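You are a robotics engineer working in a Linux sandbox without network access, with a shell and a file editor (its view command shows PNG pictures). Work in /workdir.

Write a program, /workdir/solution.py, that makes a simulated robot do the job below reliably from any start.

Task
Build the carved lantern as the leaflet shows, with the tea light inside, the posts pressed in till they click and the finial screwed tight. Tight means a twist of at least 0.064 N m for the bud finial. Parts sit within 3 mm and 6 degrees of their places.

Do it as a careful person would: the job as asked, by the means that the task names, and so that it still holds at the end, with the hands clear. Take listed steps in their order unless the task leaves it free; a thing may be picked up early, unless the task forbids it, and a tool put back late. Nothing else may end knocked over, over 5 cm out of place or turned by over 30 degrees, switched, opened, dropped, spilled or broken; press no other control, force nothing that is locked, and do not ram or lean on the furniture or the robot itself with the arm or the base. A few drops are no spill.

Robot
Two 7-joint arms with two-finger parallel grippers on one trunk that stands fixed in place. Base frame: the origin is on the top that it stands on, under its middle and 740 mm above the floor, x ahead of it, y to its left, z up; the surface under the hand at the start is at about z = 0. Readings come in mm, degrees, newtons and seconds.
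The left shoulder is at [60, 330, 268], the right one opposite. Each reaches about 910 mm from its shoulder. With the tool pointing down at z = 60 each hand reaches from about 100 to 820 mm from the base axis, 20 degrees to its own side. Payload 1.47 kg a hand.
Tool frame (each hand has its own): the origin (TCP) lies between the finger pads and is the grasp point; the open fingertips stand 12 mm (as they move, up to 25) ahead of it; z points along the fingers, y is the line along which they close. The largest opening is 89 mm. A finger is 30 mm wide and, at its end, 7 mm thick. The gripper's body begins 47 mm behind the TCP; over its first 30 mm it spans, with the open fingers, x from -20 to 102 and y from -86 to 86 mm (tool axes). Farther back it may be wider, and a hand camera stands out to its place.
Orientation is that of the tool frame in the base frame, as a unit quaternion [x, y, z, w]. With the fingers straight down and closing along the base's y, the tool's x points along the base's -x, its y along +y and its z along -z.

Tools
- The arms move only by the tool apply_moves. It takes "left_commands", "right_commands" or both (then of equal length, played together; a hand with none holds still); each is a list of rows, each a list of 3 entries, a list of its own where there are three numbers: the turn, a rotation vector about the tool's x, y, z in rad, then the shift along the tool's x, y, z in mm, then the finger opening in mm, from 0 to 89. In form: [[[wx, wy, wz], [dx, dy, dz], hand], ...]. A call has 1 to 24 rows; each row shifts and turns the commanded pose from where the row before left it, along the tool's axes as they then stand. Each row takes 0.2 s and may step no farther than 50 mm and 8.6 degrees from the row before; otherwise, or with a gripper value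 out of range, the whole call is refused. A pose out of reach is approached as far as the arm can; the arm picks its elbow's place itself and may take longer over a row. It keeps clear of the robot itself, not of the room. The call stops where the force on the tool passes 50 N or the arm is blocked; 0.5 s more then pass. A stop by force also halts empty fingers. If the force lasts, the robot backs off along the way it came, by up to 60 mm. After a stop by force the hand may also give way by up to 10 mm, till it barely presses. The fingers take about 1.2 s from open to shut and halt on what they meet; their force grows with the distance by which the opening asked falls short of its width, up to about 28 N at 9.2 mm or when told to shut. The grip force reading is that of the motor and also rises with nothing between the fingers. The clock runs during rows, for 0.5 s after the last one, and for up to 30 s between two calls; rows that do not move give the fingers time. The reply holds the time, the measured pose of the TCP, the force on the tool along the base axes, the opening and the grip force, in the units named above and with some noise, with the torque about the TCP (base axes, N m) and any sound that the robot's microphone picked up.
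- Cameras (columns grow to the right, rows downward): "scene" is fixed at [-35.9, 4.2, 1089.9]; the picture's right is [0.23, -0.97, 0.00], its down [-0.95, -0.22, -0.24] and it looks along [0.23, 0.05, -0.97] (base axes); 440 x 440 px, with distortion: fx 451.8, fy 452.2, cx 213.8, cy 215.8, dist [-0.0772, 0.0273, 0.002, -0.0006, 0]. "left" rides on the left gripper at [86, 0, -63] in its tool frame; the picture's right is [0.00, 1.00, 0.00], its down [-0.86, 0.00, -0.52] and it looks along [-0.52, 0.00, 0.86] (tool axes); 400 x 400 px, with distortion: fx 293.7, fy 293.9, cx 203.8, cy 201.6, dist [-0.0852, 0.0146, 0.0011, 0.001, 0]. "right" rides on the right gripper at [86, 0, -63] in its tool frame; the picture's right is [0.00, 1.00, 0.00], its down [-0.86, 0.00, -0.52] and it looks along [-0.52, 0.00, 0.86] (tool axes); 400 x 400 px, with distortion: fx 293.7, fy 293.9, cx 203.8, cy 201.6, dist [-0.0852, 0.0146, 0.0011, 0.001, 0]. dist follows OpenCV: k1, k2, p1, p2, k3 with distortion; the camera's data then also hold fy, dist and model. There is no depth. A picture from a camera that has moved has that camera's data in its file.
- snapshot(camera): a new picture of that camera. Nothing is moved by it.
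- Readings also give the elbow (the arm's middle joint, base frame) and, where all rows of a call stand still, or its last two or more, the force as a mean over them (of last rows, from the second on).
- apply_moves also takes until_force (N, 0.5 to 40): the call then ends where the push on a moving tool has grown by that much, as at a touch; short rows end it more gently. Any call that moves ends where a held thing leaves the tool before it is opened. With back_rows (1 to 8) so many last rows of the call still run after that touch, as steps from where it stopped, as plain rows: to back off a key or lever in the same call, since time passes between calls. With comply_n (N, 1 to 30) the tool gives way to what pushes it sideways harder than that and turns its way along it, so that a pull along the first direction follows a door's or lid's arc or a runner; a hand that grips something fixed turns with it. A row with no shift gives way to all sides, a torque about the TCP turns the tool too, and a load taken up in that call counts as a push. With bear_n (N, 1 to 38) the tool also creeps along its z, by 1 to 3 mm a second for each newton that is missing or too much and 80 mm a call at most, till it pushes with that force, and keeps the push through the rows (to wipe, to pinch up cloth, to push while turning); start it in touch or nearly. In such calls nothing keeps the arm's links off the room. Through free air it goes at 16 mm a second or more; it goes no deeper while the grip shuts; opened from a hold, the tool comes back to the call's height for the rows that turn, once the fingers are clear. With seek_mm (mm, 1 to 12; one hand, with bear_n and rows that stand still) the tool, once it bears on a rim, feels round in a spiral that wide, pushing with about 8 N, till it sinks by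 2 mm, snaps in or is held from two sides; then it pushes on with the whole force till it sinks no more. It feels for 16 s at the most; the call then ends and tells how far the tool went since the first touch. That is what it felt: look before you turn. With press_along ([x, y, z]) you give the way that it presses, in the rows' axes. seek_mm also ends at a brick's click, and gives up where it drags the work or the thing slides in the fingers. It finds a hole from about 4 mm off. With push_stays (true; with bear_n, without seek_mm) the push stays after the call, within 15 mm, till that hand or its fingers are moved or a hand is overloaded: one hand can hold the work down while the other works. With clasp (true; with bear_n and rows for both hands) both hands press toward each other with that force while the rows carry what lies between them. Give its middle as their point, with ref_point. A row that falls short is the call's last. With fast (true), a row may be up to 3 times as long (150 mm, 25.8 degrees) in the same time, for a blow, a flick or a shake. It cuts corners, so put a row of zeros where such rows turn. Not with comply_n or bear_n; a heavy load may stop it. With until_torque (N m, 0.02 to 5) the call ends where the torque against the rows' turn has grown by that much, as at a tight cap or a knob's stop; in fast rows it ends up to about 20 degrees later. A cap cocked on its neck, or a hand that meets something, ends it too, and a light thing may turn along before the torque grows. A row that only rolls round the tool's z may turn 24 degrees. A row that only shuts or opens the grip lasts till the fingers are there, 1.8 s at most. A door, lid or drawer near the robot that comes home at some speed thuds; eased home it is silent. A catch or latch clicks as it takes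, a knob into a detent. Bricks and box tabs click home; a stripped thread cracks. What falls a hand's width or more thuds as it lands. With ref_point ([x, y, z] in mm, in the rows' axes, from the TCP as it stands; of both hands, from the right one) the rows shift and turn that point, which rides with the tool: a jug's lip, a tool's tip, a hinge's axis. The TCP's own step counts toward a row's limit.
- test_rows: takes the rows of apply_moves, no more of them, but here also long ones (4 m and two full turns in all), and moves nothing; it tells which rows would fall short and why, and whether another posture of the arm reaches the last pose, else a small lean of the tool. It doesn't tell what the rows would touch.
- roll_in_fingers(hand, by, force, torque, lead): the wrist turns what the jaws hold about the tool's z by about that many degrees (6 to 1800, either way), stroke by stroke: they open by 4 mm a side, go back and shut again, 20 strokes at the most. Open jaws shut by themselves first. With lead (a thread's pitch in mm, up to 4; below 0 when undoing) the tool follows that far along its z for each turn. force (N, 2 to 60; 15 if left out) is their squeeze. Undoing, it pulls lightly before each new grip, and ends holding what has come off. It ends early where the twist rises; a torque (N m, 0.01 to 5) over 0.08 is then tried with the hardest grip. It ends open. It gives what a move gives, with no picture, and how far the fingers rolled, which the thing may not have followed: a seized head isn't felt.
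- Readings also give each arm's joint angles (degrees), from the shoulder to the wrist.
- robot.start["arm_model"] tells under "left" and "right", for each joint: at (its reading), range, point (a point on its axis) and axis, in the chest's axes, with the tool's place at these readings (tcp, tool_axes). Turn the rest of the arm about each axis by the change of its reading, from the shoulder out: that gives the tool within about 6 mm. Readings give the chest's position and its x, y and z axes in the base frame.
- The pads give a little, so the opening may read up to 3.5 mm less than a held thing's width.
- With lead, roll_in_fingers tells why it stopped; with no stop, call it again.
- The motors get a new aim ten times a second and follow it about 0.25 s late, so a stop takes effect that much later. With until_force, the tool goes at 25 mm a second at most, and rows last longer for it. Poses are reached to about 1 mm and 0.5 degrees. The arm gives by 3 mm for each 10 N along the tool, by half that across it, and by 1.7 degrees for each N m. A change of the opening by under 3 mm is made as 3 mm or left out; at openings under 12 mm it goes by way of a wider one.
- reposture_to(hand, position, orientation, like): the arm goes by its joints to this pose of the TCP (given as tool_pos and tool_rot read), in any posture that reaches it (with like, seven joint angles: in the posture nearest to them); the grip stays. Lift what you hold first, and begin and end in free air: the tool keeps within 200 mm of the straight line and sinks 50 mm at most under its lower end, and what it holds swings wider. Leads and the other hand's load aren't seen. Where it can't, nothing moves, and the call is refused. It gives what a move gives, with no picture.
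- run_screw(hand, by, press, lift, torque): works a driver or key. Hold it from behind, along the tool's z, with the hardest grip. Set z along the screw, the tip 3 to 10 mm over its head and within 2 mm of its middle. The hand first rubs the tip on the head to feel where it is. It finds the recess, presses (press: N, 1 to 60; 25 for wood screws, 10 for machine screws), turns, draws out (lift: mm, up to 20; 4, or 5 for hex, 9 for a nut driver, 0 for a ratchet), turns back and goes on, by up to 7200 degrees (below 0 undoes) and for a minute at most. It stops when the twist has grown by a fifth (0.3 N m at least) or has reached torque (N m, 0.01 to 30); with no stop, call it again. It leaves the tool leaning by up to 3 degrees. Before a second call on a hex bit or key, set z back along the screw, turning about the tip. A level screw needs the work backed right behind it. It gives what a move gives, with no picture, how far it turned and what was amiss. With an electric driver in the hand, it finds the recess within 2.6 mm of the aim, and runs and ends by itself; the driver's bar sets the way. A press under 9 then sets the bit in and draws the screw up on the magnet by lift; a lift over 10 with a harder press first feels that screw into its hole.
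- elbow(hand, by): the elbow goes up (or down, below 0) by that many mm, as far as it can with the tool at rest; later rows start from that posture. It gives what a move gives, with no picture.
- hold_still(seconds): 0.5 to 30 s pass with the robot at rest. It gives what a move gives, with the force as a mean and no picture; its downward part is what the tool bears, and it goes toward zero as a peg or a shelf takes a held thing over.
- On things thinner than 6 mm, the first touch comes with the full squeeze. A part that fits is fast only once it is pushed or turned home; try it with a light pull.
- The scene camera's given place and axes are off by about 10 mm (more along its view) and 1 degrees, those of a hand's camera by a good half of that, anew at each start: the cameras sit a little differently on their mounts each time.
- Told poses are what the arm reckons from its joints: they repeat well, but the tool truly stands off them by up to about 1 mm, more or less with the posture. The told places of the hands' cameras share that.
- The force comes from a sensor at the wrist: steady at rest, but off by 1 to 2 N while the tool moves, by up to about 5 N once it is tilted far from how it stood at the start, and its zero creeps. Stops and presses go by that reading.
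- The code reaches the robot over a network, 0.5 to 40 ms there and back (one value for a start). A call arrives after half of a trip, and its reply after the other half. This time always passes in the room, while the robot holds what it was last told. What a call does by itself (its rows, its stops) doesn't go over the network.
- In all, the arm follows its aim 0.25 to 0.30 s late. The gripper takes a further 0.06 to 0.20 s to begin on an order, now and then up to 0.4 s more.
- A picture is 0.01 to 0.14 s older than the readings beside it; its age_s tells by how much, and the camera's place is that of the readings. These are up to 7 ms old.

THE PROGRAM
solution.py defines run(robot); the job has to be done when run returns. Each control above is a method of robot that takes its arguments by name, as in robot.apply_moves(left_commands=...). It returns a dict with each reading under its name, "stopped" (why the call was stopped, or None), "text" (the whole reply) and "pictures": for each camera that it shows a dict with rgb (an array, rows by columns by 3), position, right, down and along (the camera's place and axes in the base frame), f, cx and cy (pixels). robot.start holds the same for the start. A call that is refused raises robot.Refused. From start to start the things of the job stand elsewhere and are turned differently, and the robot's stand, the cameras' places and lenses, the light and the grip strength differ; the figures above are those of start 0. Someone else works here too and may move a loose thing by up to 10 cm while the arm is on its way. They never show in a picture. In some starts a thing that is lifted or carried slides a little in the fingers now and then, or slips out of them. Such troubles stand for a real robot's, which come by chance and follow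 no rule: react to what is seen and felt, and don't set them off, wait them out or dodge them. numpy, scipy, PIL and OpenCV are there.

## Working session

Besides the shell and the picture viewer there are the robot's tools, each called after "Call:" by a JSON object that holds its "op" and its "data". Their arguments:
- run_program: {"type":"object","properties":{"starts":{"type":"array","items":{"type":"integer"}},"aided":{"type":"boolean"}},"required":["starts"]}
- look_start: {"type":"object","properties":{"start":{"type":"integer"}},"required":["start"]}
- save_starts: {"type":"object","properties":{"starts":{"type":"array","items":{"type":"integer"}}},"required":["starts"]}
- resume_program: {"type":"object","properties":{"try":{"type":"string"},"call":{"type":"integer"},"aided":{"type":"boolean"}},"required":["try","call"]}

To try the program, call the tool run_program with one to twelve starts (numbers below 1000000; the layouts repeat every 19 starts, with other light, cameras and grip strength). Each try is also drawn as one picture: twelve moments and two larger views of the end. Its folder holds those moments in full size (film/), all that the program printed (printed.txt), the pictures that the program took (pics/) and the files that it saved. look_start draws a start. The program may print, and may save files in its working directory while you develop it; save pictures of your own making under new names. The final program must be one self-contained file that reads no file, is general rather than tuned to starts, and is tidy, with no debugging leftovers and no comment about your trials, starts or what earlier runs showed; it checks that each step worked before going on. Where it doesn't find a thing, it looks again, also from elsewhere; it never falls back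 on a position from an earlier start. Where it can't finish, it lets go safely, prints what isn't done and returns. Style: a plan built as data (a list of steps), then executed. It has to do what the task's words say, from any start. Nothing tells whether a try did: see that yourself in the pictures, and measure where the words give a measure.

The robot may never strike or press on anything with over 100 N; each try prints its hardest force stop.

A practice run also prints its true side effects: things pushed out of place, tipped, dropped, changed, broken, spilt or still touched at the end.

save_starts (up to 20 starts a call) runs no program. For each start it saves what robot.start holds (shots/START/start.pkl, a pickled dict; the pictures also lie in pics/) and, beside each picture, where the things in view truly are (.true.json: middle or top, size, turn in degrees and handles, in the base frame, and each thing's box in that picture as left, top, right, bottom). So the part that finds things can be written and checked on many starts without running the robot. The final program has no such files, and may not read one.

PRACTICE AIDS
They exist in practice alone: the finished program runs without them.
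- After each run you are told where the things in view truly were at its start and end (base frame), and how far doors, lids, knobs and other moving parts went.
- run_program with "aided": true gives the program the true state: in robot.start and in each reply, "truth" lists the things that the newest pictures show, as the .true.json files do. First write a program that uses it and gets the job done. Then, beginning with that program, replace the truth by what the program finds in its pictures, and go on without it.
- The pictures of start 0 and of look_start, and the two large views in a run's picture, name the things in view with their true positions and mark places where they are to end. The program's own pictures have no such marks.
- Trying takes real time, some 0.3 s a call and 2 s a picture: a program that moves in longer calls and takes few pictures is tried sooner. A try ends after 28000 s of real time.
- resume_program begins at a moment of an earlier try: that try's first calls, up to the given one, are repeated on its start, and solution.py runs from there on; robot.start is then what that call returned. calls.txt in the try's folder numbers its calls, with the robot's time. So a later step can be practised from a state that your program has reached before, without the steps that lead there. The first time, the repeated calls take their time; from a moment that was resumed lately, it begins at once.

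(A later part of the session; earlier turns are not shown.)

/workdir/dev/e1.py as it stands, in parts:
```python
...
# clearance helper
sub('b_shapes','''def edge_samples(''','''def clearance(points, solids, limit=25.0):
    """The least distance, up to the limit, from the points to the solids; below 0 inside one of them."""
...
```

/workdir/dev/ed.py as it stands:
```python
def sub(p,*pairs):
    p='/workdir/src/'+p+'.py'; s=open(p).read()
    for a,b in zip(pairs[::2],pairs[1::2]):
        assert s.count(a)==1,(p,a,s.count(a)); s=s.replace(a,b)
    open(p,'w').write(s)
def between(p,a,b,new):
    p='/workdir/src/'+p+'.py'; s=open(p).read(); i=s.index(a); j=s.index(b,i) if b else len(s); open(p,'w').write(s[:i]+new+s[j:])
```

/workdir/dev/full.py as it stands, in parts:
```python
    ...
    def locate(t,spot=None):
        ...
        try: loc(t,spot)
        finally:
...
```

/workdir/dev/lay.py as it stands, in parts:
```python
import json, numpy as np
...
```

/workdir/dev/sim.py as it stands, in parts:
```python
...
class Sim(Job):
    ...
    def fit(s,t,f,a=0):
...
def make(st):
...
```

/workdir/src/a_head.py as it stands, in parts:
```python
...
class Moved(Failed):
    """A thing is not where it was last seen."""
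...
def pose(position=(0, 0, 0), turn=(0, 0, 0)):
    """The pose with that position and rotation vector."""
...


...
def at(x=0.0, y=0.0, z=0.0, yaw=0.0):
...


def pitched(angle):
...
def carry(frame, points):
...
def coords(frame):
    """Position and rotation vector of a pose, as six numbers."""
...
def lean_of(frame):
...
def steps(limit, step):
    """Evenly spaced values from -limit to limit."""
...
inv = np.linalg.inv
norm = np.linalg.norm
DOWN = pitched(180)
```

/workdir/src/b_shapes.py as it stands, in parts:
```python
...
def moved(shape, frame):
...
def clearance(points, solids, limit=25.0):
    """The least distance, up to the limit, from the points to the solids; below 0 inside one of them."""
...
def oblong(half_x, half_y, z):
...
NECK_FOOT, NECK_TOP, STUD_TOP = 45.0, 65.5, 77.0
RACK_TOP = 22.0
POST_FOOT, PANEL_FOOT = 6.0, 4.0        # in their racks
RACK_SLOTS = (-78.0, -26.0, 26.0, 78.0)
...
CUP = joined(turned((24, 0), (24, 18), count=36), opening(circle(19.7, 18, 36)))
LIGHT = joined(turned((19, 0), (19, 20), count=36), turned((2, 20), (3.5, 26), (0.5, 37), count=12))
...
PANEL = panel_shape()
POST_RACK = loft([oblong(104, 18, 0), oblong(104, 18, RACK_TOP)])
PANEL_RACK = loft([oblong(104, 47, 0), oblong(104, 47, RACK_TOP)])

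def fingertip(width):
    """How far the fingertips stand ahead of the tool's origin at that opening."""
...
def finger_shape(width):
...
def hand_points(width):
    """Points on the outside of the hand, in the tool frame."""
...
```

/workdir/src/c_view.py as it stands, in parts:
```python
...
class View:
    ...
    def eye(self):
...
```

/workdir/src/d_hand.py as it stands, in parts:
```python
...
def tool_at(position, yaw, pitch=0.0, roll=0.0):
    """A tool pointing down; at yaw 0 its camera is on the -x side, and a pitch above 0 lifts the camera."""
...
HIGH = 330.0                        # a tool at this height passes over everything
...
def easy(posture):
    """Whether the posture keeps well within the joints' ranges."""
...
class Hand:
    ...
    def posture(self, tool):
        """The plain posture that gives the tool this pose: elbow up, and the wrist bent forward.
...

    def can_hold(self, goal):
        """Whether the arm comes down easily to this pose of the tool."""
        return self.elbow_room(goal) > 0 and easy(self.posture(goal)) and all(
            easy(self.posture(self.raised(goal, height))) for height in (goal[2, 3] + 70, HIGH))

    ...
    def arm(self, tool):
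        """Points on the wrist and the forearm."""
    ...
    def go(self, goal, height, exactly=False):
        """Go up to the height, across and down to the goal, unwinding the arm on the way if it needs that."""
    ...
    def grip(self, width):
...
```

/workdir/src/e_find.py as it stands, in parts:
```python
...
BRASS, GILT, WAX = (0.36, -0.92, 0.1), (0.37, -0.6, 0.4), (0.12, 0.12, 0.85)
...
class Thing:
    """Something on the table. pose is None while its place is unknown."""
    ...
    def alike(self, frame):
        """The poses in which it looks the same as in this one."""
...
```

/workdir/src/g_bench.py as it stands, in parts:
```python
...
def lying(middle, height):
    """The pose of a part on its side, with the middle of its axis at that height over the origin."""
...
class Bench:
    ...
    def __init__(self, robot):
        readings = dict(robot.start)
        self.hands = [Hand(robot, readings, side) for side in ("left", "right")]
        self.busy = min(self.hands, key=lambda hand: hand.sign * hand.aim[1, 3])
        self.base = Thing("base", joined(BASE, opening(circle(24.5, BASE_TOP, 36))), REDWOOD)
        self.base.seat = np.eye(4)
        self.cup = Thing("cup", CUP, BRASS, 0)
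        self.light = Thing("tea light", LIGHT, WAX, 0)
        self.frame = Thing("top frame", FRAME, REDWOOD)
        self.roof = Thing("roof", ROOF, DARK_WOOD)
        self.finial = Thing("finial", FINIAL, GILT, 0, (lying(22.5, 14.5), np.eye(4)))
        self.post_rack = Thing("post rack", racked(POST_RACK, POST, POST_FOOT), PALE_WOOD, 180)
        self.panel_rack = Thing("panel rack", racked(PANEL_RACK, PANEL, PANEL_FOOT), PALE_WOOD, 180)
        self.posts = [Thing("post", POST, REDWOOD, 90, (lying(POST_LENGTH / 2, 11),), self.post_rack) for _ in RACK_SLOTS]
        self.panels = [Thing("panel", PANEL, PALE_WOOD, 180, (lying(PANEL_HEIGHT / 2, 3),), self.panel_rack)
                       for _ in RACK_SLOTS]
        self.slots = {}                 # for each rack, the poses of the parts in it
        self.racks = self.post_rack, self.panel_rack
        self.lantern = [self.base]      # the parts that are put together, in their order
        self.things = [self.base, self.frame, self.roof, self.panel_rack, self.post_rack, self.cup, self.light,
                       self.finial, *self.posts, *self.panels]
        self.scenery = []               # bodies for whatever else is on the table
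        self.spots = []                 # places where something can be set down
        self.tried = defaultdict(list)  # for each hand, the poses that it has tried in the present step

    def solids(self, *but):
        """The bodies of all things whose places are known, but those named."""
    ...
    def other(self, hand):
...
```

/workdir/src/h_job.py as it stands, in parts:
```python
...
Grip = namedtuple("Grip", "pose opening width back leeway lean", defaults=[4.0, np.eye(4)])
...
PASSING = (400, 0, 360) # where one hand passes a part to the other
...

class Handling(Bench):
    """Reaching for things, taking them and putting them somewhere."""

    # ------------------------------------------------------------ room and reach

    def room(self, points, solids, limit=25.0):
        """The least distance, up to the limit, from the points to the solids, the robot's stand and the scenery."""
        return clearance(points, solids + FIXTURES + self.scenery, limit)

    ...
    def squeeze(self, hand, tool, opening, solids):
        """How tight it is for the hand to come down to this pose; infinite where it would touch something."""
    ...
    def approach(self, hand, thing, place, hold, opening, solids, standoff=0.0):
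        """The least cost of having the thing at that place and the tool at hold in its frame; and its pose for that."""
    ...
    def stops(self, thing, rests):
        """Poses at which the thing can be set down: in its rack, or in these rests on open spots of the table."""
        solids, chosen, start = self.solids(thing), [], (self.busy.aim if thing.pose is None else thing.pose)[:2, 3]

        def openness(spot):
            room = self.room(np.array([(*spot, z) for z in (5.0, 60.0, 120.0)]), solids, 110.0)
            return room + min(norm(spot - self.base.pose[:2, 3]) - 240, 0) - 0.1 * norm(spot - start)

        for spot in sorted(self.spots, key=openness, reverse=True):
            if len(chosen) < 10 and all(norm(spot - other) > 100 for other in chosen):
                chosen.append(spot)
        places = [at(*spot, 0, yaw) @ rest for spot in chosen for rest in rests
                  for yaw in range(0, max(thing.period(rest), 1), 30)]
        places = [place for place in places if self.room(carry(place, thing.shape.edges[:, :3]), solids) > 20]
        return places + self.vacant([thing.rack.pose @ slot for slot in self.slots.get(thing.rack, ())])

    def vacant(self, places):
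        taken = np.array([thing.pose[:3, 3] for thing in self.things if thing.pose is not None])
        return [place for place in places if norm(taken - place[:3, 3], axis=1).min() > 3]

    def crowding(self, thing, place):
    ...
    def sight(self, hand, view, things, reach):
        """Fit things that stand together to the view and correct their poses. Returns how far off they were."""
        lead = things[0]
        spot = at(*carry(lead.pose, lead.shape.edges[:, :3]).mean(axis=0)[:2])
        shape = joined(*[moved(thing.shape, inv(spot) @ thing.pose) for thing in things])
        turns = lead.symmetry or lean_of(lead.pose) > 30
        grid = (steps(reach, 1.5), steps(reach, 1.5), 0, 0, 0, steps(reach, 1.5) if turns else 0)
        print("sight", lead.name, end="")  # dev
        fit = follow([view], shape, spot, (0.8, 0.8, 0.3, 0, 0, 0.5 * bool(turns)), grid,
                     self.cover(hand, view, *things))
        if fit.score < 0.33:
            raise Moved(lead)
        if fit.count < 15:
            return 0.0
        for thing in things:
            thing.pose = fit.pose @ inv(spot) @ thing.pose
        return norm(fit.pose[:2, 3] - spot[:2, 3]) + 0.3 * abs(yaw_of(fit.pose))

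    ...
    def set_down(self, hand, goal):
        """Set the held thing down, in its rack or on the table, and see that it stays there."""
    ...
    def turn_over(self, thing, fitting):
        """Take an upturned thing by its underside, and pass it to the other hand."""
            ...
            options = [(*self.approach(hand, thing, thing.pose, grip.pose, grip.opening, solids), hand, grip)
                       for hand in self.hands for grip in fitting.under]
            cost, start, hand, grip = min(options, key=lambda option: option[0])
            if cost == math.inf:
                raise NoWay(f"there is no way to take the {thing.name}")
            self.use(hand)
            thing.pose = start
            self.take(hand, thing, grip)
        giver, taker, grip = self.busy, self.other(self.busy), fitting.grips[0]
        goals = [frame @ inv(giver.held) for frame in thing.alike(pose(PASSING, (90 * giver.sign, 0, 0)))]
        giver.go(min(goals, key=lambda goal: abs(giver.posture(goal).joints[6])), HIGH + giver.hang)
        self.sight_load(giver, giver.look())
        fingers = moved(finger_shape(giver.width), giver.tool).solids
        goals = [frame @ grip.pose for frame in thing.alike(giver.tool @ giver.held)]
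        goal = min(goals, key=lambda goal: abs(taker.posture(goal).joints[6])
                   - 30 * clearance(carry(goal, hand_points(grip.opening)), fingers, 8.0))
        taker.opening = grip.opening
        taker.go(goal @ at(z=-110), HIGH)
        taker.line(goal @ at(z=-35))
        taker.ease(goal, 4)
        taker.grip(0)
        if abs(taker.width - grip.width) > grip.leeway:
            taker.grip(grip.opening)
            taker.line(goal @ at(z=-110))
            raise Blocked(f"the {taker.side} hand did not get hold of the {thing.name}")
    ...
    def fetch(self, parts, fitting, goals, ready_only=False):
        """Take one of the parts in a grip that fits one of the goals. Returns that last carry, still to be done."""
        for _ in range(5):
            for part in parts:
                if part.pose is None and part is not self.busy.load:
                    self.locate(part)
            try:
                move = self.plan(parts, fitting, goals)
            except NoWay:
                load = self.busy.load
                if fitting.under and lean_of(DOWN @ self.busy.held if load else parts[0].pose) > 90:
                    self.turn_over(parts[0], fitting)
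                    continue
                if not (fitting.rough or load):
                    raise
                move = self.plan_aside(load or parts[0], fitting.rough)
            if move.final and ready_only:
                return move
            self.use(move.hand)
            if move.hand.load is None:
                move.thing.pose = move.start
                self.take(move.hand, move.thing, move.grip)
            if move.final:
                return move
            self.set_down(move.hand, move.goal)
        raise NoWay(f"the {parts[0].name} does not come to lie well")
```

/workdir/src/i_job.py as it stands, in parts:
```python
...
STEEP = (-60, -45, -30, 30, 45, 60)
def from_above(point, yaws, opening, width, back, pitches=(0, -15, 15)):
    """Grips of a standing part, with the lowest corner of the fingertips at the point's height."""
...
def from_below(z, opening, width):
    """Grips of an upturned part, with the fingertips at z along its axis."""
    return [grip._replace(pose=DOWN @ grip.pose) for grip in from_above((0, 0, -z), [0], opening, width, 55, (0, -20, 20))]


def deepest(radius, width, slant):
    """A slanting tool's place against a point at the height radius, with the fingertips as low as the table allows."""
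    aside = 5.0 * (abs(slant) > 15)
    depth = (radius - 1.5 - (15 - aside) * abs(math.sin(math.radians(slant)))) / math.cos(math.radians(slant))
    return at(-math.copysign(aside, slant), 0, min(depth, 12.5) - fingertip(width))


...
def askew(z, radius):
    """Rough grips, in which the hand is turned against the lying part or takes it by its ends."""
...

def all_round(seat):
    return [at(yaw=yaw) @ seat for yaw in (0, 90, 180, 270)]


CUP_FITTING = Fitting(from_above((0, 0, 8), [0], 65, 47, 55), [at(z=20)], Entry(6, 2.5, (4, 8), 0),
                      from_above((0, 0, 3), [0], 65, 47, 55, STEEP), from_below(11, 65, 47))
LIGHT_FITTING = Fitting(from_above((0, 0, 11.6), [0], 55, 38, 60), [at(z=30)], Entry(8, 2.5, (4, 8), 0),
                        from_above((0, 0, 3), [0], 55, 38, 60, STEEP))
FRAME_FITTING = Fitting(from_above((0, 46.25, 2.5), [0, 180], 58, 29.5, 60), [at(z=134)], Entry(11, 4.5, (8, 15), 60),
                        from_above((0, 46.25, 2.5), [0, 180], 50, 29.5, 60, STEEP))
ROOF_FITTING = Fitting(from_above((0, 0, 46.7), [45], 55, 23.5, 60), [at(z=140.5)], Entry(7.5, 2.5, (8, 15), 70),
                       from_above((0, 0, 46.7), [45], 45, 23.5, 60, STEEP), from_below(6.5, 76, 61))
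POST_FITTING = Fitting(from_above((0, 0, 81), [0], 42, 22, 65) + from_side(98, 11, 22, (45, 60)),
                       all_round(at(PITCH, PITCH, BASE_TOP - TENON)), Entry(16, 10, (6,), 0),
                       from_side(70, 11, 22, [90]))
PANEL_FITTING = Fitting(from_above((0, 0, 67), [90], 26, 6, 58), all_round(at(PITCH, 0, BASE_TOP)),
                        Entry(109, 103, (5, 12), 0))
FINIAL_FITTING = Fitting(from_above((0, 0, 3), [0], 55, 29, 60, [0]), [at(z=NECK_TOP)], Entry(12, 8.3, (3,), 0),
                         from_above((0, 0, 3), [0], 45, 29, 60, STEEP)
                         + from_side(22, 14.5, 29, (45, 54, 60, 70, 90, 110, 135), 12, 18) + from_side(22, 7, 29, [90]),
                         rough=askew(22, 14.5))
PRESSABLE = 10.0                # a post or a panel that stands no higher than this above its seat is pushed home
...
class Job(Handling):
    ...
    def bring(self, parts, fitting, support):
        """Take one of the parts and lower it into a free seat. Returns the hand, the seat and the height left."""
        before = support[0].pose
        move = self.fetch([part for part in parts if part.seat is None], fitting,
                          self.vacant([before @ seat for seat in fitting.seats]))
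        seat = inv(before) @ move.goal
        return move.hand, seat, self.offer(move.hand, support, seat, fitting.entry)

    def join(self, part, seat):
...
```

View /workdir/out/a.png

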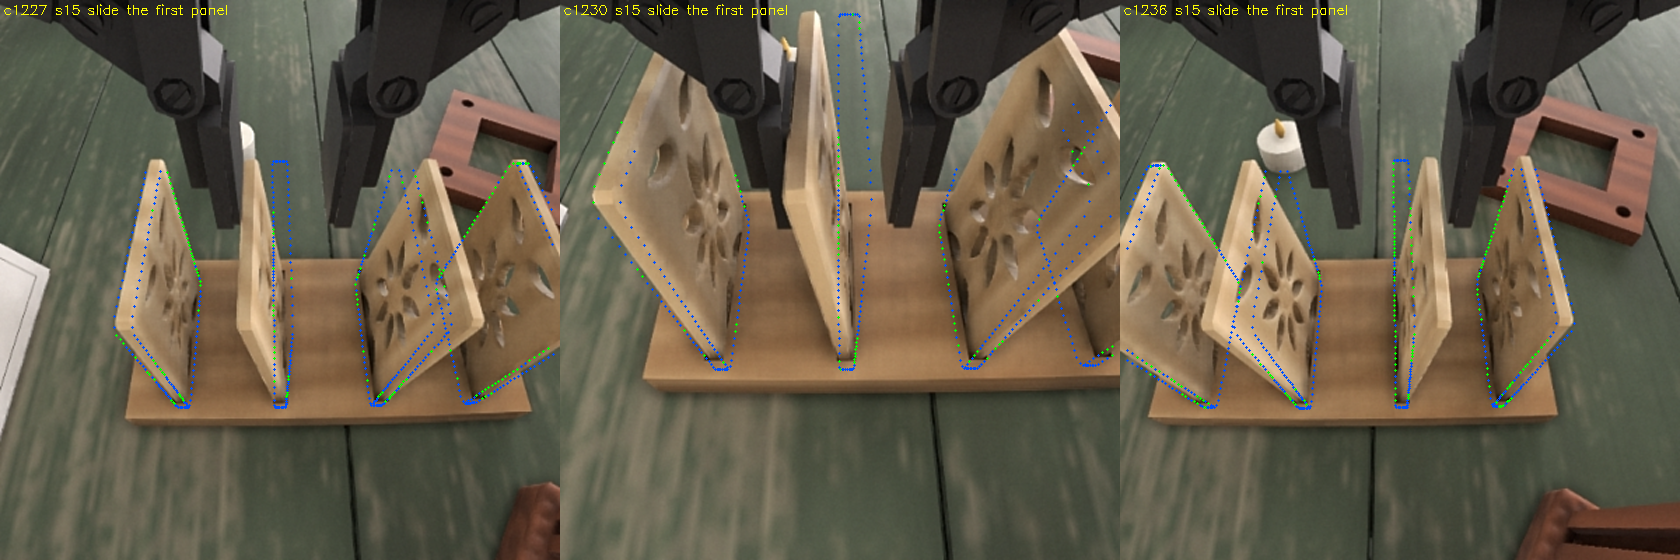

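```bash
cd /workdir/dev; python3 - <<'EOF'
from ed import *
sub('b_shapes','''RACK_TOP = 22.0
''','','oblong(104, 18, RACK_TOP)','oblong(104, 18, 22)','oblong(104, 47, RACK_TOP)','oblong(104, 47, 18)')
sub('h_job','''        if fit.score < 0.33:
            raise Moved(lead)
        if fit.count < 15:
            return 0.0
''','''        if fit.score < 0.33 and not lead.racked:
            raise Moved(lead)
        if fit.count < 15 or lead.racked and fit.score < 0.6:       # a part may lean in its rack
            return 0.0
''','''        return places + self.vacant([thing.rack.pose @ slot for slot in self.slots.get(thing.rack, ())])

    def vacant(self, places):
        taken = np.array([thing.pose[:3, 3] for thing in self.things if thing.pose is not None])
        return [place for place in places if norm(taken - place[:3, 3], axis=1).min() > 3]
''','''        return places + vacant([thing.rack.pose @ slot for slot in self.slots.get(thing.rack, ())], self.things)
''','''class Handling(Bench):''','''def vacant(places, things):
    """Those of the places at which none of the things stands."""
    taken = np.array([thing.pose[:3, 3] for thing in things if thing.pose is not None])
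    return [place for place in places if norm(taken - place[:3, 3], axis=1).min() > 3]


class Handling(Bench):''')
sub('i_job','''        move = self.fetch([part for part in parts if part.seat is None], fitting,
                          self.vacant([before @ seat for seat in fitting.seats]))
''','''        places = [before @ seat for seat in fitting.seats]
        move = self.fetch([part for part in parts if part.seat is None], fitting,
                          vacant(places, self.things) or vacant(places, self.lantern))
''','[90], 26, 6, 58)','[90], 36, 6, 58)')
EOF
grep -n "RACK_TOP\|vacant" ../src/*.py sim.py; sed -n '/def locate(/,/def locate_lantern/p;/def review/,/def survey/p' ../src/g_bench.py | head -5
```

```text
../src/h_job.py:38:def vacant(places, things):
../src/h_job.py:103:        return places + vacant([thing.rack.pose @ slot for slot in self.slots.get(thing.rack, ())], self.things)
../src/i_job.py:78:                          vacant(places, self.things) or vacant(places, self.lantern))
    def locate(self, thing, spot=None):
        """Find a loose thing anew, beginning at the spot. What shows far from the spot is looked at again."""
        thing.pose = None
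        for views in self.lookouts(spot):
            fit = self.spot_in(views, thing)
```

```bash
cd /workdir/dev; python3 - <<'EOF'
from ed import *
sub('i_job','''                        from_above((0, 0, 3), [0], 55, 38, 60, STEEP))''','''                        from_above((0, 0, 3), [0], 55, 38, 60, STEEP), from_below(10.5, 55, 38))''',
'55, (0, -20, 20))]','55, (0, -20, 20, -45, 45))]')
EOF
cat > cov.py <<'EOF'
from sim import *
import io,contextlib,copy
def stage(st,upto):
    j=make(st)
    parts=[(j.cup,CUP_FITTING.seats[0]),(j.light,LIGHT_FITTING.seats[0]),*zip(j.posts,POST_FITTING.seats),*zip(j.panels,PANEL_FITTING.seats),(j.frame,FRAME_FITTING.seats[0]),(j.roof,ROOF_FITTING.seats[0])]
    for p,s in parts[:upto]: p.racked=False; j.join(p,s)
    return j
def rest(t,tilt):
    T=pitched(tilt); p=carry(T,t.shape.edges[:,:3]); return at(-p[:,0].mean(),0,-p[:,2].min())@T
CASES={'finial':('finial',12,FINIAL_FITTING,90,120),'lightside':('light',1,LIGHT_FITTING,90,120),'light138':('light',1,LIGHT_FITTING,138,60),'cup':('cup',0,CUP_FITTING,0,50),'cup180':('cup',0,CUP_FITTING,180,80),
 'roof':('roof',11,ROOF_FITTING,0,30),'roof137':('roof',11,ROOF_FITTING,137,50),'frame':('frame',10,FRAME_FITTING,0,30)}
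def sample(name,st,rng):
    attr,upto,F,tilt,far=CASES[name]; j=stage(st,upto); t=getattr(j,attr); so=j.solids(t); R=rest(t,tilt); a,b=t.pose[:2,3],j.base.pose[:2,3]
    for _ in range(200):
        s=rng.uniform(); p=a+(b-a)*s+rng.normal(size=2)*(20+_); yaw=rng.uniform(0,360); T=at(*p,0,yaw)@R; pts=carry(T,t.shape.edges[:,:3])
        if j.room(pts,so)>1: break
    d=at(yaw=yaw+90+rng.normal()*20)[:3,0]
    for _ in range(int(rng.exponential(far)/2)):
        if j.room(pts+2*d,so)<0.5: break
        pts=pts+2*d; T=pose(2*d)@T
    t.pose=T; return j,t,F
def takeable(j,t,F):
    so=j.solids(t)
    return any(j.approach(h,t,t.pose,g.pose,g.opening,so)[0]<math.inf for g in F.grips+F.spare+F.under*(lean_of(t.pose)>90)+F.rough for h in j.hands)
if __name__=='__main__':
  for name in sys.argv[1:]:
    bad=[]; n=0; t0=time.time()
    for st in range(19):
        for r in range(4):
            j,t,F=sample(name,st,np.random.default_rng(st*100+r)); n+=1
            if not takeable(j,t,F): bad.append((st,r,*mid(t).round().astype(int).tolist()[:2],round(j.room(carry(t.pose,t.shape.edges[:,:3]),j.solids(t))))) if (mid:=lambda t:carry(t.pose,t.shape.edges[:,:3]).mean(0)) else 0
    print(name,len(bad),'of',n,f'{time.time()-t0:.0f}s',bad[:14],flush=True)
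EOF
(timeout 560 python3 cov.py finial light138 cup frame > /tmp/o1 & timeout 560 python3 cov.py lightside cup180 roof roof137 > /tmp/o2; wait); cat /tmp/o1 /tmp/o2
```

```text
finial 31 of 76 52s [(0, 0, 413, 287, 1), (0, 1, 259, 172, 1), (0, 2, 257, 226, 2), (0, 3, 285, 294, 2), (1, 0, 381, -76, 2), (2, 3, 354, 198, 1), (4, 2, 385, 53, 8), (5, 0, 323, -120, 2), (5, 2, 337, -125, 2), (5, 3, 321, -49, 1), (6, 0, 220, 97, 1), (6, 2, 160, 18, 1), (6, 3, 73, 5, 1), (7, 3, 304, 103, 1)]
light138 6 of 76 41s [(3, 2, 509, 186, 11), (6, 3, 406, -70, 1), (9, 1, 460, -7, 1), (9, 2, 458, -35, 1), (13, 2, 41, 68, 1), (17, 1, 245, 210, 8)]
cup 4 of 76 46s [(1, 0, 315, 86, 2), (2, 0, 364, 103, 9), (4, 0, 301, 213, 1), (13, 2, 386, 20, 2)]
frame 0 of 76 33s []
lightside 62 of 76 32s [(0, 0, 415, 53, 1), (0, 2, 280, 91, 1), (0, 3, 309, 60, 25), (1, 1, 122, -75, 25), (1, 2, 125, -50, 25), (1, 3, 138, -27, 25), (2, 0, 57, 54, 2), (2, 1, 99, 7, 25), (2, 2, 158, -4, 25), (2, 3, 178, 80, 1), (3, 0, 374, 31, 2), (3, 1, 435, 217, 2), (3, 2, 519, 192, 1), (3, 3, 415, 128, 25)]
cup180 4 of 76 44s [(1, 0, 315, 86, 2), (2, 0, 356, 102, 1), (4, 0, 301, 213, 1), (13, 2, 386, 20, 2)]
roof 0 of 76 32s []
roof137 2 of 76 34s [(0, 2, 160, 428, 11), (13, 3, 214, 305, 1)]
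```

```bash
cd /workdir/dev; python3 - <<'EOF'
from cov import *
j,t,F=sample('lightside',3,np.random.default_rng(303)); print(coords(t.pose))
for g in F.spare:
    for f in t.alike(t.pose):
        T=f@g.pose
        if T[2,2]<-0.45 and abs(T[2,1])<0.1: print(round(lean_of(T@DOWN)),(hand_points(55)@T[2,:3]).min()+T[2,3],[h.can_hold(T) for h in j.hands],[h.posture(T).joints[4:].round() for h in j.hands],[round(j.squeeze(h,T,55,j.solids(t)),1) for h in j.hands])
EOF
```

```text
[416.83 113.14  19.   -75.58  64.99  75.58]
30 9.33826859021799 [True, True] [array([  73.,   27., -126.]), array([-18.,  85., 147.])] [inf, inf]
45 3.9386255607265497 [True, np.False_] [array([  89.,   41., -150.]), array([-27., 113., 141.])] [inf, inf]
60 -0.4346096908265231 [np.False_, np.False_] [array([  92.,   58., -162.]), array([-34., 123., 141.])] [inf, inf]
60 -41.42881982007269 [True, np.False_] [array([92., 58., 18.]), array([-34., 123., -39.])] [inf, inf]
45 -9.001428534987273 [True, np.False_] [array([89., 41., 30.]), array([-27., 113., -39.])] [inf, inf]
30 9.338268590217979 [True, True] [array([73., 27., 54.]), array([-18.,  85., -33.])] [inf, inf]
```

```bash
cd /workdir/dev; cat > cov2.py <<'EOF'
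from cov import *
def deep(radius,width,slant,aside):
    s=math.sin(math.radians(slant)); depth=(radius-1.5-15*abs(s)+aside*s)/math.cos(math.radians(slant))
    return at(-aside,0,min(depth,12.5)-fingertip(width)),depth
def fam(z,radius,turns,slants,asides,margin):
    out=[]
    for side in (1,-1):
        for yaw,width in turns:
            for slant in slants:
                for aside in asides:
                    T,d=deep(radius,width,slant,aside)
                    if d>3: out.append((Grip(tool_at((0,0,z),0,90)@at(yaw=side*yaw)@pitched(-slant)@T,width+margin,width,55,10),(yaw,slant,aside)))
    return out
G=fam(22,14.5,((0,29),(20,31),(35,35),(65,44),(90,44),(115,44),(145,35),(160,31),(180,29)),(0,-15,15,-30,30,-45,45,-60,60),(-9,0,9),12)
print(len(G))
for st in map(int,sys.argv[1:]):
    for r in range(4):
        j,t,F=sample('finial',st,np.random.default_rng(st*100+r))
        if takeable(j,t,F): continue
        so=j.solids(t); t0=time.time(); ok=[n for g,n in G if any(j.approach(h,t,t.pose,g.pose,g.opening,so)[0]<math.inf for h in j.hands)]
        m=carry(t.pose,(0,0,22)); print(st,r,m[:2].round(),'lantern',np.abs(carry(inv(j.base.pose),m)[:2]).round(),len(ok),sorted(set(ok))[::max(1,len(set(ok))//4)],round(time.time()-t0),flush=True)
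EOF
(timeout 560 python3 cov2.py 0 1 2 3 4 5 6 7 8 > /tmp/o1 & timeout 560 python3 cov2.py 9 10 11 12 13 14 15 16 17 18 > /tmp/o2; wait); cat /tmp/o1 /tmp/o2
```

```text
342
0 0 [414. 288.] lantern [ 89. 268.] 7 [(35, 0, -9), (35, 15, -9), (65, 0, -9), (65, 15, -9), (65, 30, 0), (65, 45, 0), (115, -30, 0)] 3
0 1 [261. 173.] lantern [21. 89.] 4 [(0, -45, 0), (180, 30, 0)] 3
0 2 [255. 226.] lantern [74. 98.] 0 [] 3
0 3 [286. 295.] lantern [131. 147.] 6 [(65, -15, 9), (65, 0, 9), (65, 15, 9), (115, -15, -9), (115, 0, -9), (115, 15, -9)] 3
1 0 [382. -76.] lantern [ 65. 155.] 16 [(65, -15, 9), (90, -30, -9), (90, 0, 9), (90, 45, 9)] 4
2 3 [356. 198.] lantern [128. 105.] 14 [(65, -30, 0), (65, 0, -9), (65, 30, 0), (115, -15, 9), (115, 15, 9)] 3
4 2 [386.  51.] lantern [29. 88.] 0 [] 4
5 0 [ 324. -121.] lantern [ 79. 108.] 4 [(65, -30, 0), (65, -15, 0), (115, 15, 0), (115, 30, 0)] 4
5 2 [ 339. -125.] lantern [ 92. 115.] 12 [(90, -60, -9), (90, -15, -9), (90, 0, 9), (90, 30, 9)] 4
5 3 [322. -48.] lantern [89. 36.] 3 [(160, 30, 0), (180, 30, 0)] 4
6 0 [219.  98.] lantern [34. 89.] 2 [(180, 30, 0)] 4
6 2 [162.  18.] lantern [64. 90.] 0 [] 3
6 3 [74.  4.] lantern [126. 153.] 0 [] 3
7 3 [305. 105.] lantern [88. 59.] 5 [(160, 30, 0), (180, 30, 0), (180, 30, 9)] 4
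8 3 [700. 111.] lantern [271. 437.] 0 [] 2
342
9 1 [214.  28.] lantern [34. 80.] 0 [] 4
9 2 [204.  32.] lantern [30. 91.] 0 [] 3
9 3 [206.  19.] lantern [43. 89.] 0 [] 3
10 0 [316. -13.] lantern [36. 80.] 0 [] 4
10 2 [305. -56.] lantern [ 8. 88.] 1 [(160, 30, 0)] 4
11 1 [327.  35.] lantern [97. 41.] 9 [(0, -45, 0), (145, 15, -9), (145, 30, 0), (160, 15, -9), (160, 30, 0), (160, 30, 9), (180, 30, 0)] 4
11 2 [333.  57.] lantern [103.  63.] 1 [(35, 30, 0)] 4
12 0 [459. 210.] lantern [266.  88.] 8 [(35, 0, -9), (65, 0, -9), (65, 30, 0), (115, -45, 0)] 4
12 1 [350. 201.] lantern [162. 122.] 20 [(35, -15, -9), (65, 0, -9), (115, -45, 0), (115, 15, 9)] 3
13 0 [380. -26.] lantern [108.  83.] 1 [(90, -15, 9)] 4
13 3 [375.  38.] lantern [44. 80.] 0 [] 4
14 0 [322. 153.] lantern [163.  50.] 27 [(0, -15, -9), (20, -15, 0), (20, 30, 0), (145, 15, 9), (180, -15, 9)] 4
14 1 [364.  40.] lantern [84. 39.] 0 [] 4
16 1 [429. -49.] lantern [218. 105.] 16 [(35, -15, 9), (65, -15, 9), (115, -30, -9), (115, 45, 0)] 4
17 0 [103. 264.] lantern [107. 246.] 0 [] 1
17 2 [267. 121.] lantern [117.  29.] 2 [(20, 15, 9), (20, 30, 9)] 4
```

```bash
cd /workdir/dev; python3 - <<'EOF'
from ed import *
between('i_job','def deepest(','def all_round(','''def deepest(radius, width, slant, aside):
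    """A slanting tool's place against a point at the height radius, with the fingertips as low as the table allows."""
    sine, cosine = math.sin(math.radians(slant)), math.cos(math.radians(slant))
    depth = (radius - 1.5 - 15 * abs(sine) + aside * sine) / cosine
    return at(-aside, 0, np.clip(depth, 3.0, 12.5) - fingertip(width))


def from_side(z, radius, width, pitches, foot=0.0, lean=0.0):
    """Grips across a part that lies with its axis at the height radius. It is stood up leaning on its foot's rim."""
    def tool(pitch, slant):
        return tool_at((0, 0, z), 0, pitch) @ deepest(radius, width, slant, math.copysign(5.0, slant) * (abs(slant) > 15))

    return [Grip(tool(side * pitch, side * (90 - pitch)), width + 16, width, 55,
                 lean=at(-side * foot) @ pitched(-side * lean) @ at(side * foot))
            for side in (1, -1) for pitch in pitches]


def anyhow(z, radius, widths):
    """Rough grips of a lying part. widths: of the part, for each angle by which the hand is turned against it."""
    return [Grip(tool_at((0, 0, z), 0, 90) @ at(yaw=yaw + half) @ pitched(-slant) @ deepest(radius, width, slant, aside),
                 width + 13, width, 55, 9)
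            for yaw, width in widths.items() for half in (0, 180) for slant in steps(60, 15) for aside in (0, -9, 9)]


''')
sub('i_job','''                      from_above((0, 0, 3), [0], 65, 47, 55, STEEP), from_below(11, 65, 47))''',
'''                      from_above((0, 0, 3), [0], 65, 47, 55, STEEP) + from_side(9, 24, 47, [90]),
                      from_below(11, 65, 47), anyhow(9, 24, {0: 47, 90: 18}))''',
'''                        from_above((0, 0, 3), [0], 55, 38, 60, STEEP), from_below(10.5, 55, 38))''',
'''                        from_above((0, 0, 3), [0], 55, 38, 60, STEEP) + from_side(10, 19, 38, (70, 90, 110)),
                        from_below(10.5, 55, 38), anyhow(10, 19, {0: 38}))''',
'rough=askew(22, 14.5))','rough=anyhow(22, 14.5, {0: 29, 35: 35, 65: 43, 90: 44, 115: 43, 145: 35}))')
sub('g_bench','Thing("cup", CUP, BRASS, 0)','Thing("cup", CUP, BRASS, 0, (np.eye(4), lying(9, 24)))','Thing("tea light", LIGHT, WAX, 0)','Thing("tea light", LIGHT, WAX, 0, (np.eye(4), lying(10, 19)))')
sub('h_job','''        giver, taker, grip = self.busy, self.other(self.busy), fitting.grips[0]
''','''        giver, taker, grip = self.busy, self.other(self.busy), fitting.grips[0]
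''','''        giver.go(min(goals, key=lambda goal: abs(giver.posture(goal).joints[6])), HIGH + giver.hang)
''','''        giver.go(min(goals, key=giver.bent), HIGH + giver.hang)
''','''        goal = min(goals, key=lambda goal: abs(taker.posture(goal).joints[6])
                   - 30 * clearance(carry(goal, hand_points(grip.opening)), fingers, 8.0))
''','''        goal = min(goals, key=lambda goal: taker.bent(goal) - 30 * clearance(carry(goal, hand_points(grip.opening)), fingers, 8.0))
''','''            except NoWay:
                load = self.busy.load
                if fitting.under and lean_of(DOWN @ self.busy.held if load else parts[0].pose) > 90:
                    self.turn_over(parts[0], fitting)
                    continue
''','''            except NoWay:
                load = self.busy.load
                if fitting.under and lean_of(DOWN @ self.busy.held if load else parts[0].pose) > 90:
                    with contextlib.suppress(NoWay):
                        self.turn_over(parts[0], fitting)
                        continue
''','''            self.set_down(move.hand, move.goal)
        raise NoWay''','''            self.set_down(move.hand, move.goal)
            if fitting.under:       # seen edge-on, it may have been taken the wrong way up
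                self.locate(move.thing, move.goal[:2, 3])
        raise NoWay''')
sub('d_hand','''    def can_hold(self, goal):''','''    def bent(self, tool):
        """How far the wrist's joints are from their middles at this pose, in degrees; far more if it isn't easy."""
        posture = self.posture(tool)
        return abs(posture.joints[4]) + abs(posture.joints[6]) + 500 * (not easy(posture))

    def can_hold(self, goal):''')
EOF
(timeout 560 python3 cov.py finial light138 > /tmp/o1 & timeout 560 python3 cov.py lightside cup180 cup > /tmp/o2; wait); cat /tmp/o1 /tmp/o2; python3 - <<'EOF'
from cov import *
j=make(0); L,R=j.hands
for t,F in ((j.cup,CUP_FITTING),(j.light,LIGHT_FITTING),(j.roof,ROOF_FITTING)):
  for g in F.under:
    giver,taker=L,R; held=inv(g.pose); grip=F.grips[0]
    G=min([fr@inv(held) for fr in t.alike(pose(PASSING,(90*giver.sign,0,0)))],key=giver.bent)
    fingers=moved(finger_shape(g.width),G).solids; goals=[fr@grip.pose for fr in t.alike(G@held)]
    c=lambda goal: clearance(carry(goal,hand_points(grip.opening)),fingers,8.0)
    T=min(goals,key=lambda goal: taker.bent(goal)-30*c(goal))
    A=np.vstack([carry(G,hand_points(round(g.opening))),giver.arm(G)]); B=np.vstack([carry(T,hand_points(grip.opening)),taker.arm(T)])
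    print(t.name,round(lean_of(g.pose)),giver.posture(G).joints.round(),round(giver.posture(G).span),taker.posture(T).joints.round(),round(c(T),1),norm(A[:,None]-B,axis=2).min().round(1))
EOF
```

```text
finial 9 of 76 104s [(0, 2, 257, 226, 2), (4, 2, 385, 53, 8), (6, 2, 160, 18, 1), (6, 3, 73, 5, 1), (8, 3, 700, 110, 2), (9, 1, 215, 27, 1), (9, 2, 203, 31, 1), (9, 3, 207, 18, 5), (17, 2, 267, 122, 1)]
light138 2 of 76 44s [(6, 3, 406, -70, 1), (9, 1, 460, -7, 1)]
lightside 31 of 76 46s [(0, 0, 415, 53, 1), (0, 2, 280, 91, 1), (2, 0, 57, 54, 2), (2, 1, 99, 7, 25), (2, 3, 178, 80, 1), (3, 0, 374, 31, 2), (3, 1, 435, 217, 2), (3, 2, 519, 192, 1), (4, 0, 411, -28, 6), (4, 1, 469, -76, 1), (5, 1, 260, -111, 1), (6, 0, 473, -48, 1), (6, 1, 373, -71, 2), (6, 2, 400, -72, 1)]
cup180 3 of 76 48s [(2, 0, 356, 102, 1), (4, 0, 301, 213, 1), (13, 2, 386, 20, 2)]
cup 3 of 76 48s [(2, 0, 364, 103, 9), (4, 0, 301, 213, 1), (13, 2, 386, 20, 2)]
cup 0 [ 14. -15.   0. 144.  99.  79.   6.] 322 [ 10. -15.  -0. 144.  97.  82. -72.] 8.0 16.4
cup 20 [  9.   5.  -0. 134.  96. 104.  -3.] 371 [ 10. -15.  -0. 144.  97.  82. -72.] 8.0 16.0
cup 20 [ 27. -31.   0. 149.  95.  47.  21.] 298 [ 10. -15.  -0. 144.  97.  82. -72.] 8.0 16.0
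cup 45 [ 11.  28.  -0. 116.  92. 128.  -9.] 450 [ 10. -15.  -0. 144.  97.  82. -57.] 8.0 12.5
cup 45 [ 47. -35.   0. 152.  53.   7.  69.] 285 [ 10. -15.  -0. 144.  97.  82. -57.] 8.0 12.5
tea light 0 [ 14. -15.   0. 144.  99.  79.   6.] 321 [  9. -16.  -0. 144.  96.  83. -87.] 8.0 18.8
tea light 20 [  9.   5.  -0. 134.  95. 104.  -3.] 371 [  9. -16.  -0. 144.  96.  83. -72.] 8.0 11.6
tea light 20 [ 27. -31.   0. 149.  95.  47.  21.] 298 [  9. -16.  -0. 144.  96.  83. -72.] 8.0 11.6
tea light 45 [ 11.  28.  -0. 115.  92. 128.  -9.] 450 [  9. -16.  -0. 144.  96.  83. -57.] 8.0 11.7
tea light 45 [ 47. -36.   0. 152.  53.   7.  69.] 284 [  9. -16.  -0. 144.  96.  83. -57.] 8.0 11.7
roof 0 [ 14. -15.   0. 144.  99.  79. -39.] 321 [  2. -16.  -0. 145.  92.  88.   3.] 8.0 47.7
roof 20 [  9.   2.  -0. 127.  84.  99. -36.] 402 [  2. -16.  -0. 145.  92.  88.   3.] 8.0 47.5
roof 20 [ 18. -21.   0. 138.  78.  65.  72.] 349 [  2. -16.  -0. 145.  92.  88.   3.] 8.0 47.5
roof 45 [ 11.  22.  -0. 100.  71. 118. -36.] 507 [  2. -16.  -0. 145.  92.  88.   3.] 8.0 47.1
roof 45 [ 26. -21.   0. 128.  46.  60.  99.] 397 [  2. -16.  -0. 145.  92.  88.   3.] 8.0 47.1
```

```bash
cd /workdir; ls; wc -l src/*; ls dev bak
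```

```text
bak
dev
out
pics
runs
shots
solution.py
src
start0
   121 src/a_head.py
   186 src/b_shapes.py
   197 src/c_view.py
   331 src/d_hand.py
   246 src/e_find.py
    64 src/f_calib.py
   176 src/g_bench.py
   403 src/h_job.py
   303 src/i_job.py
  2027 total
bak:
src_0030
src_0213
src_1618
src_1700
src_1830
src_1850
src_2020
src_2130
src_2225

dev:
a1.py
a2.py
a3.py
a4.py
a5.py
a6.py
a7.py
ba0.py
build.py
c1.py
chk.py
corr0.npy
cov.py
cov2.py
dv.py
e1.py
e2.py
ed.py
f1.py
f2.py
full.py
ik.py
j1.py
k1.py
k10.py
k2.py
k3.py
k4.py
k5.py
k6.py
k7.py
k8.py
k9.py
lay.py
lg.sh
lib0.py
lib1.py
ls.py
lv.py
m1.py
m2.py
m3.py
mk.py
mont.py
overview.py
rec.py
shapefit.py
sim.py
sim.sh
st.py
t1.py
t2.py
t3.py
t4.py
t5.py
t6.py
t7.py
v0.py
x1.py
x10.py
x11.py
x2.py
x3.py
x4.py
x5.py
x6.py
x7.py
x8.py
x9.py
```

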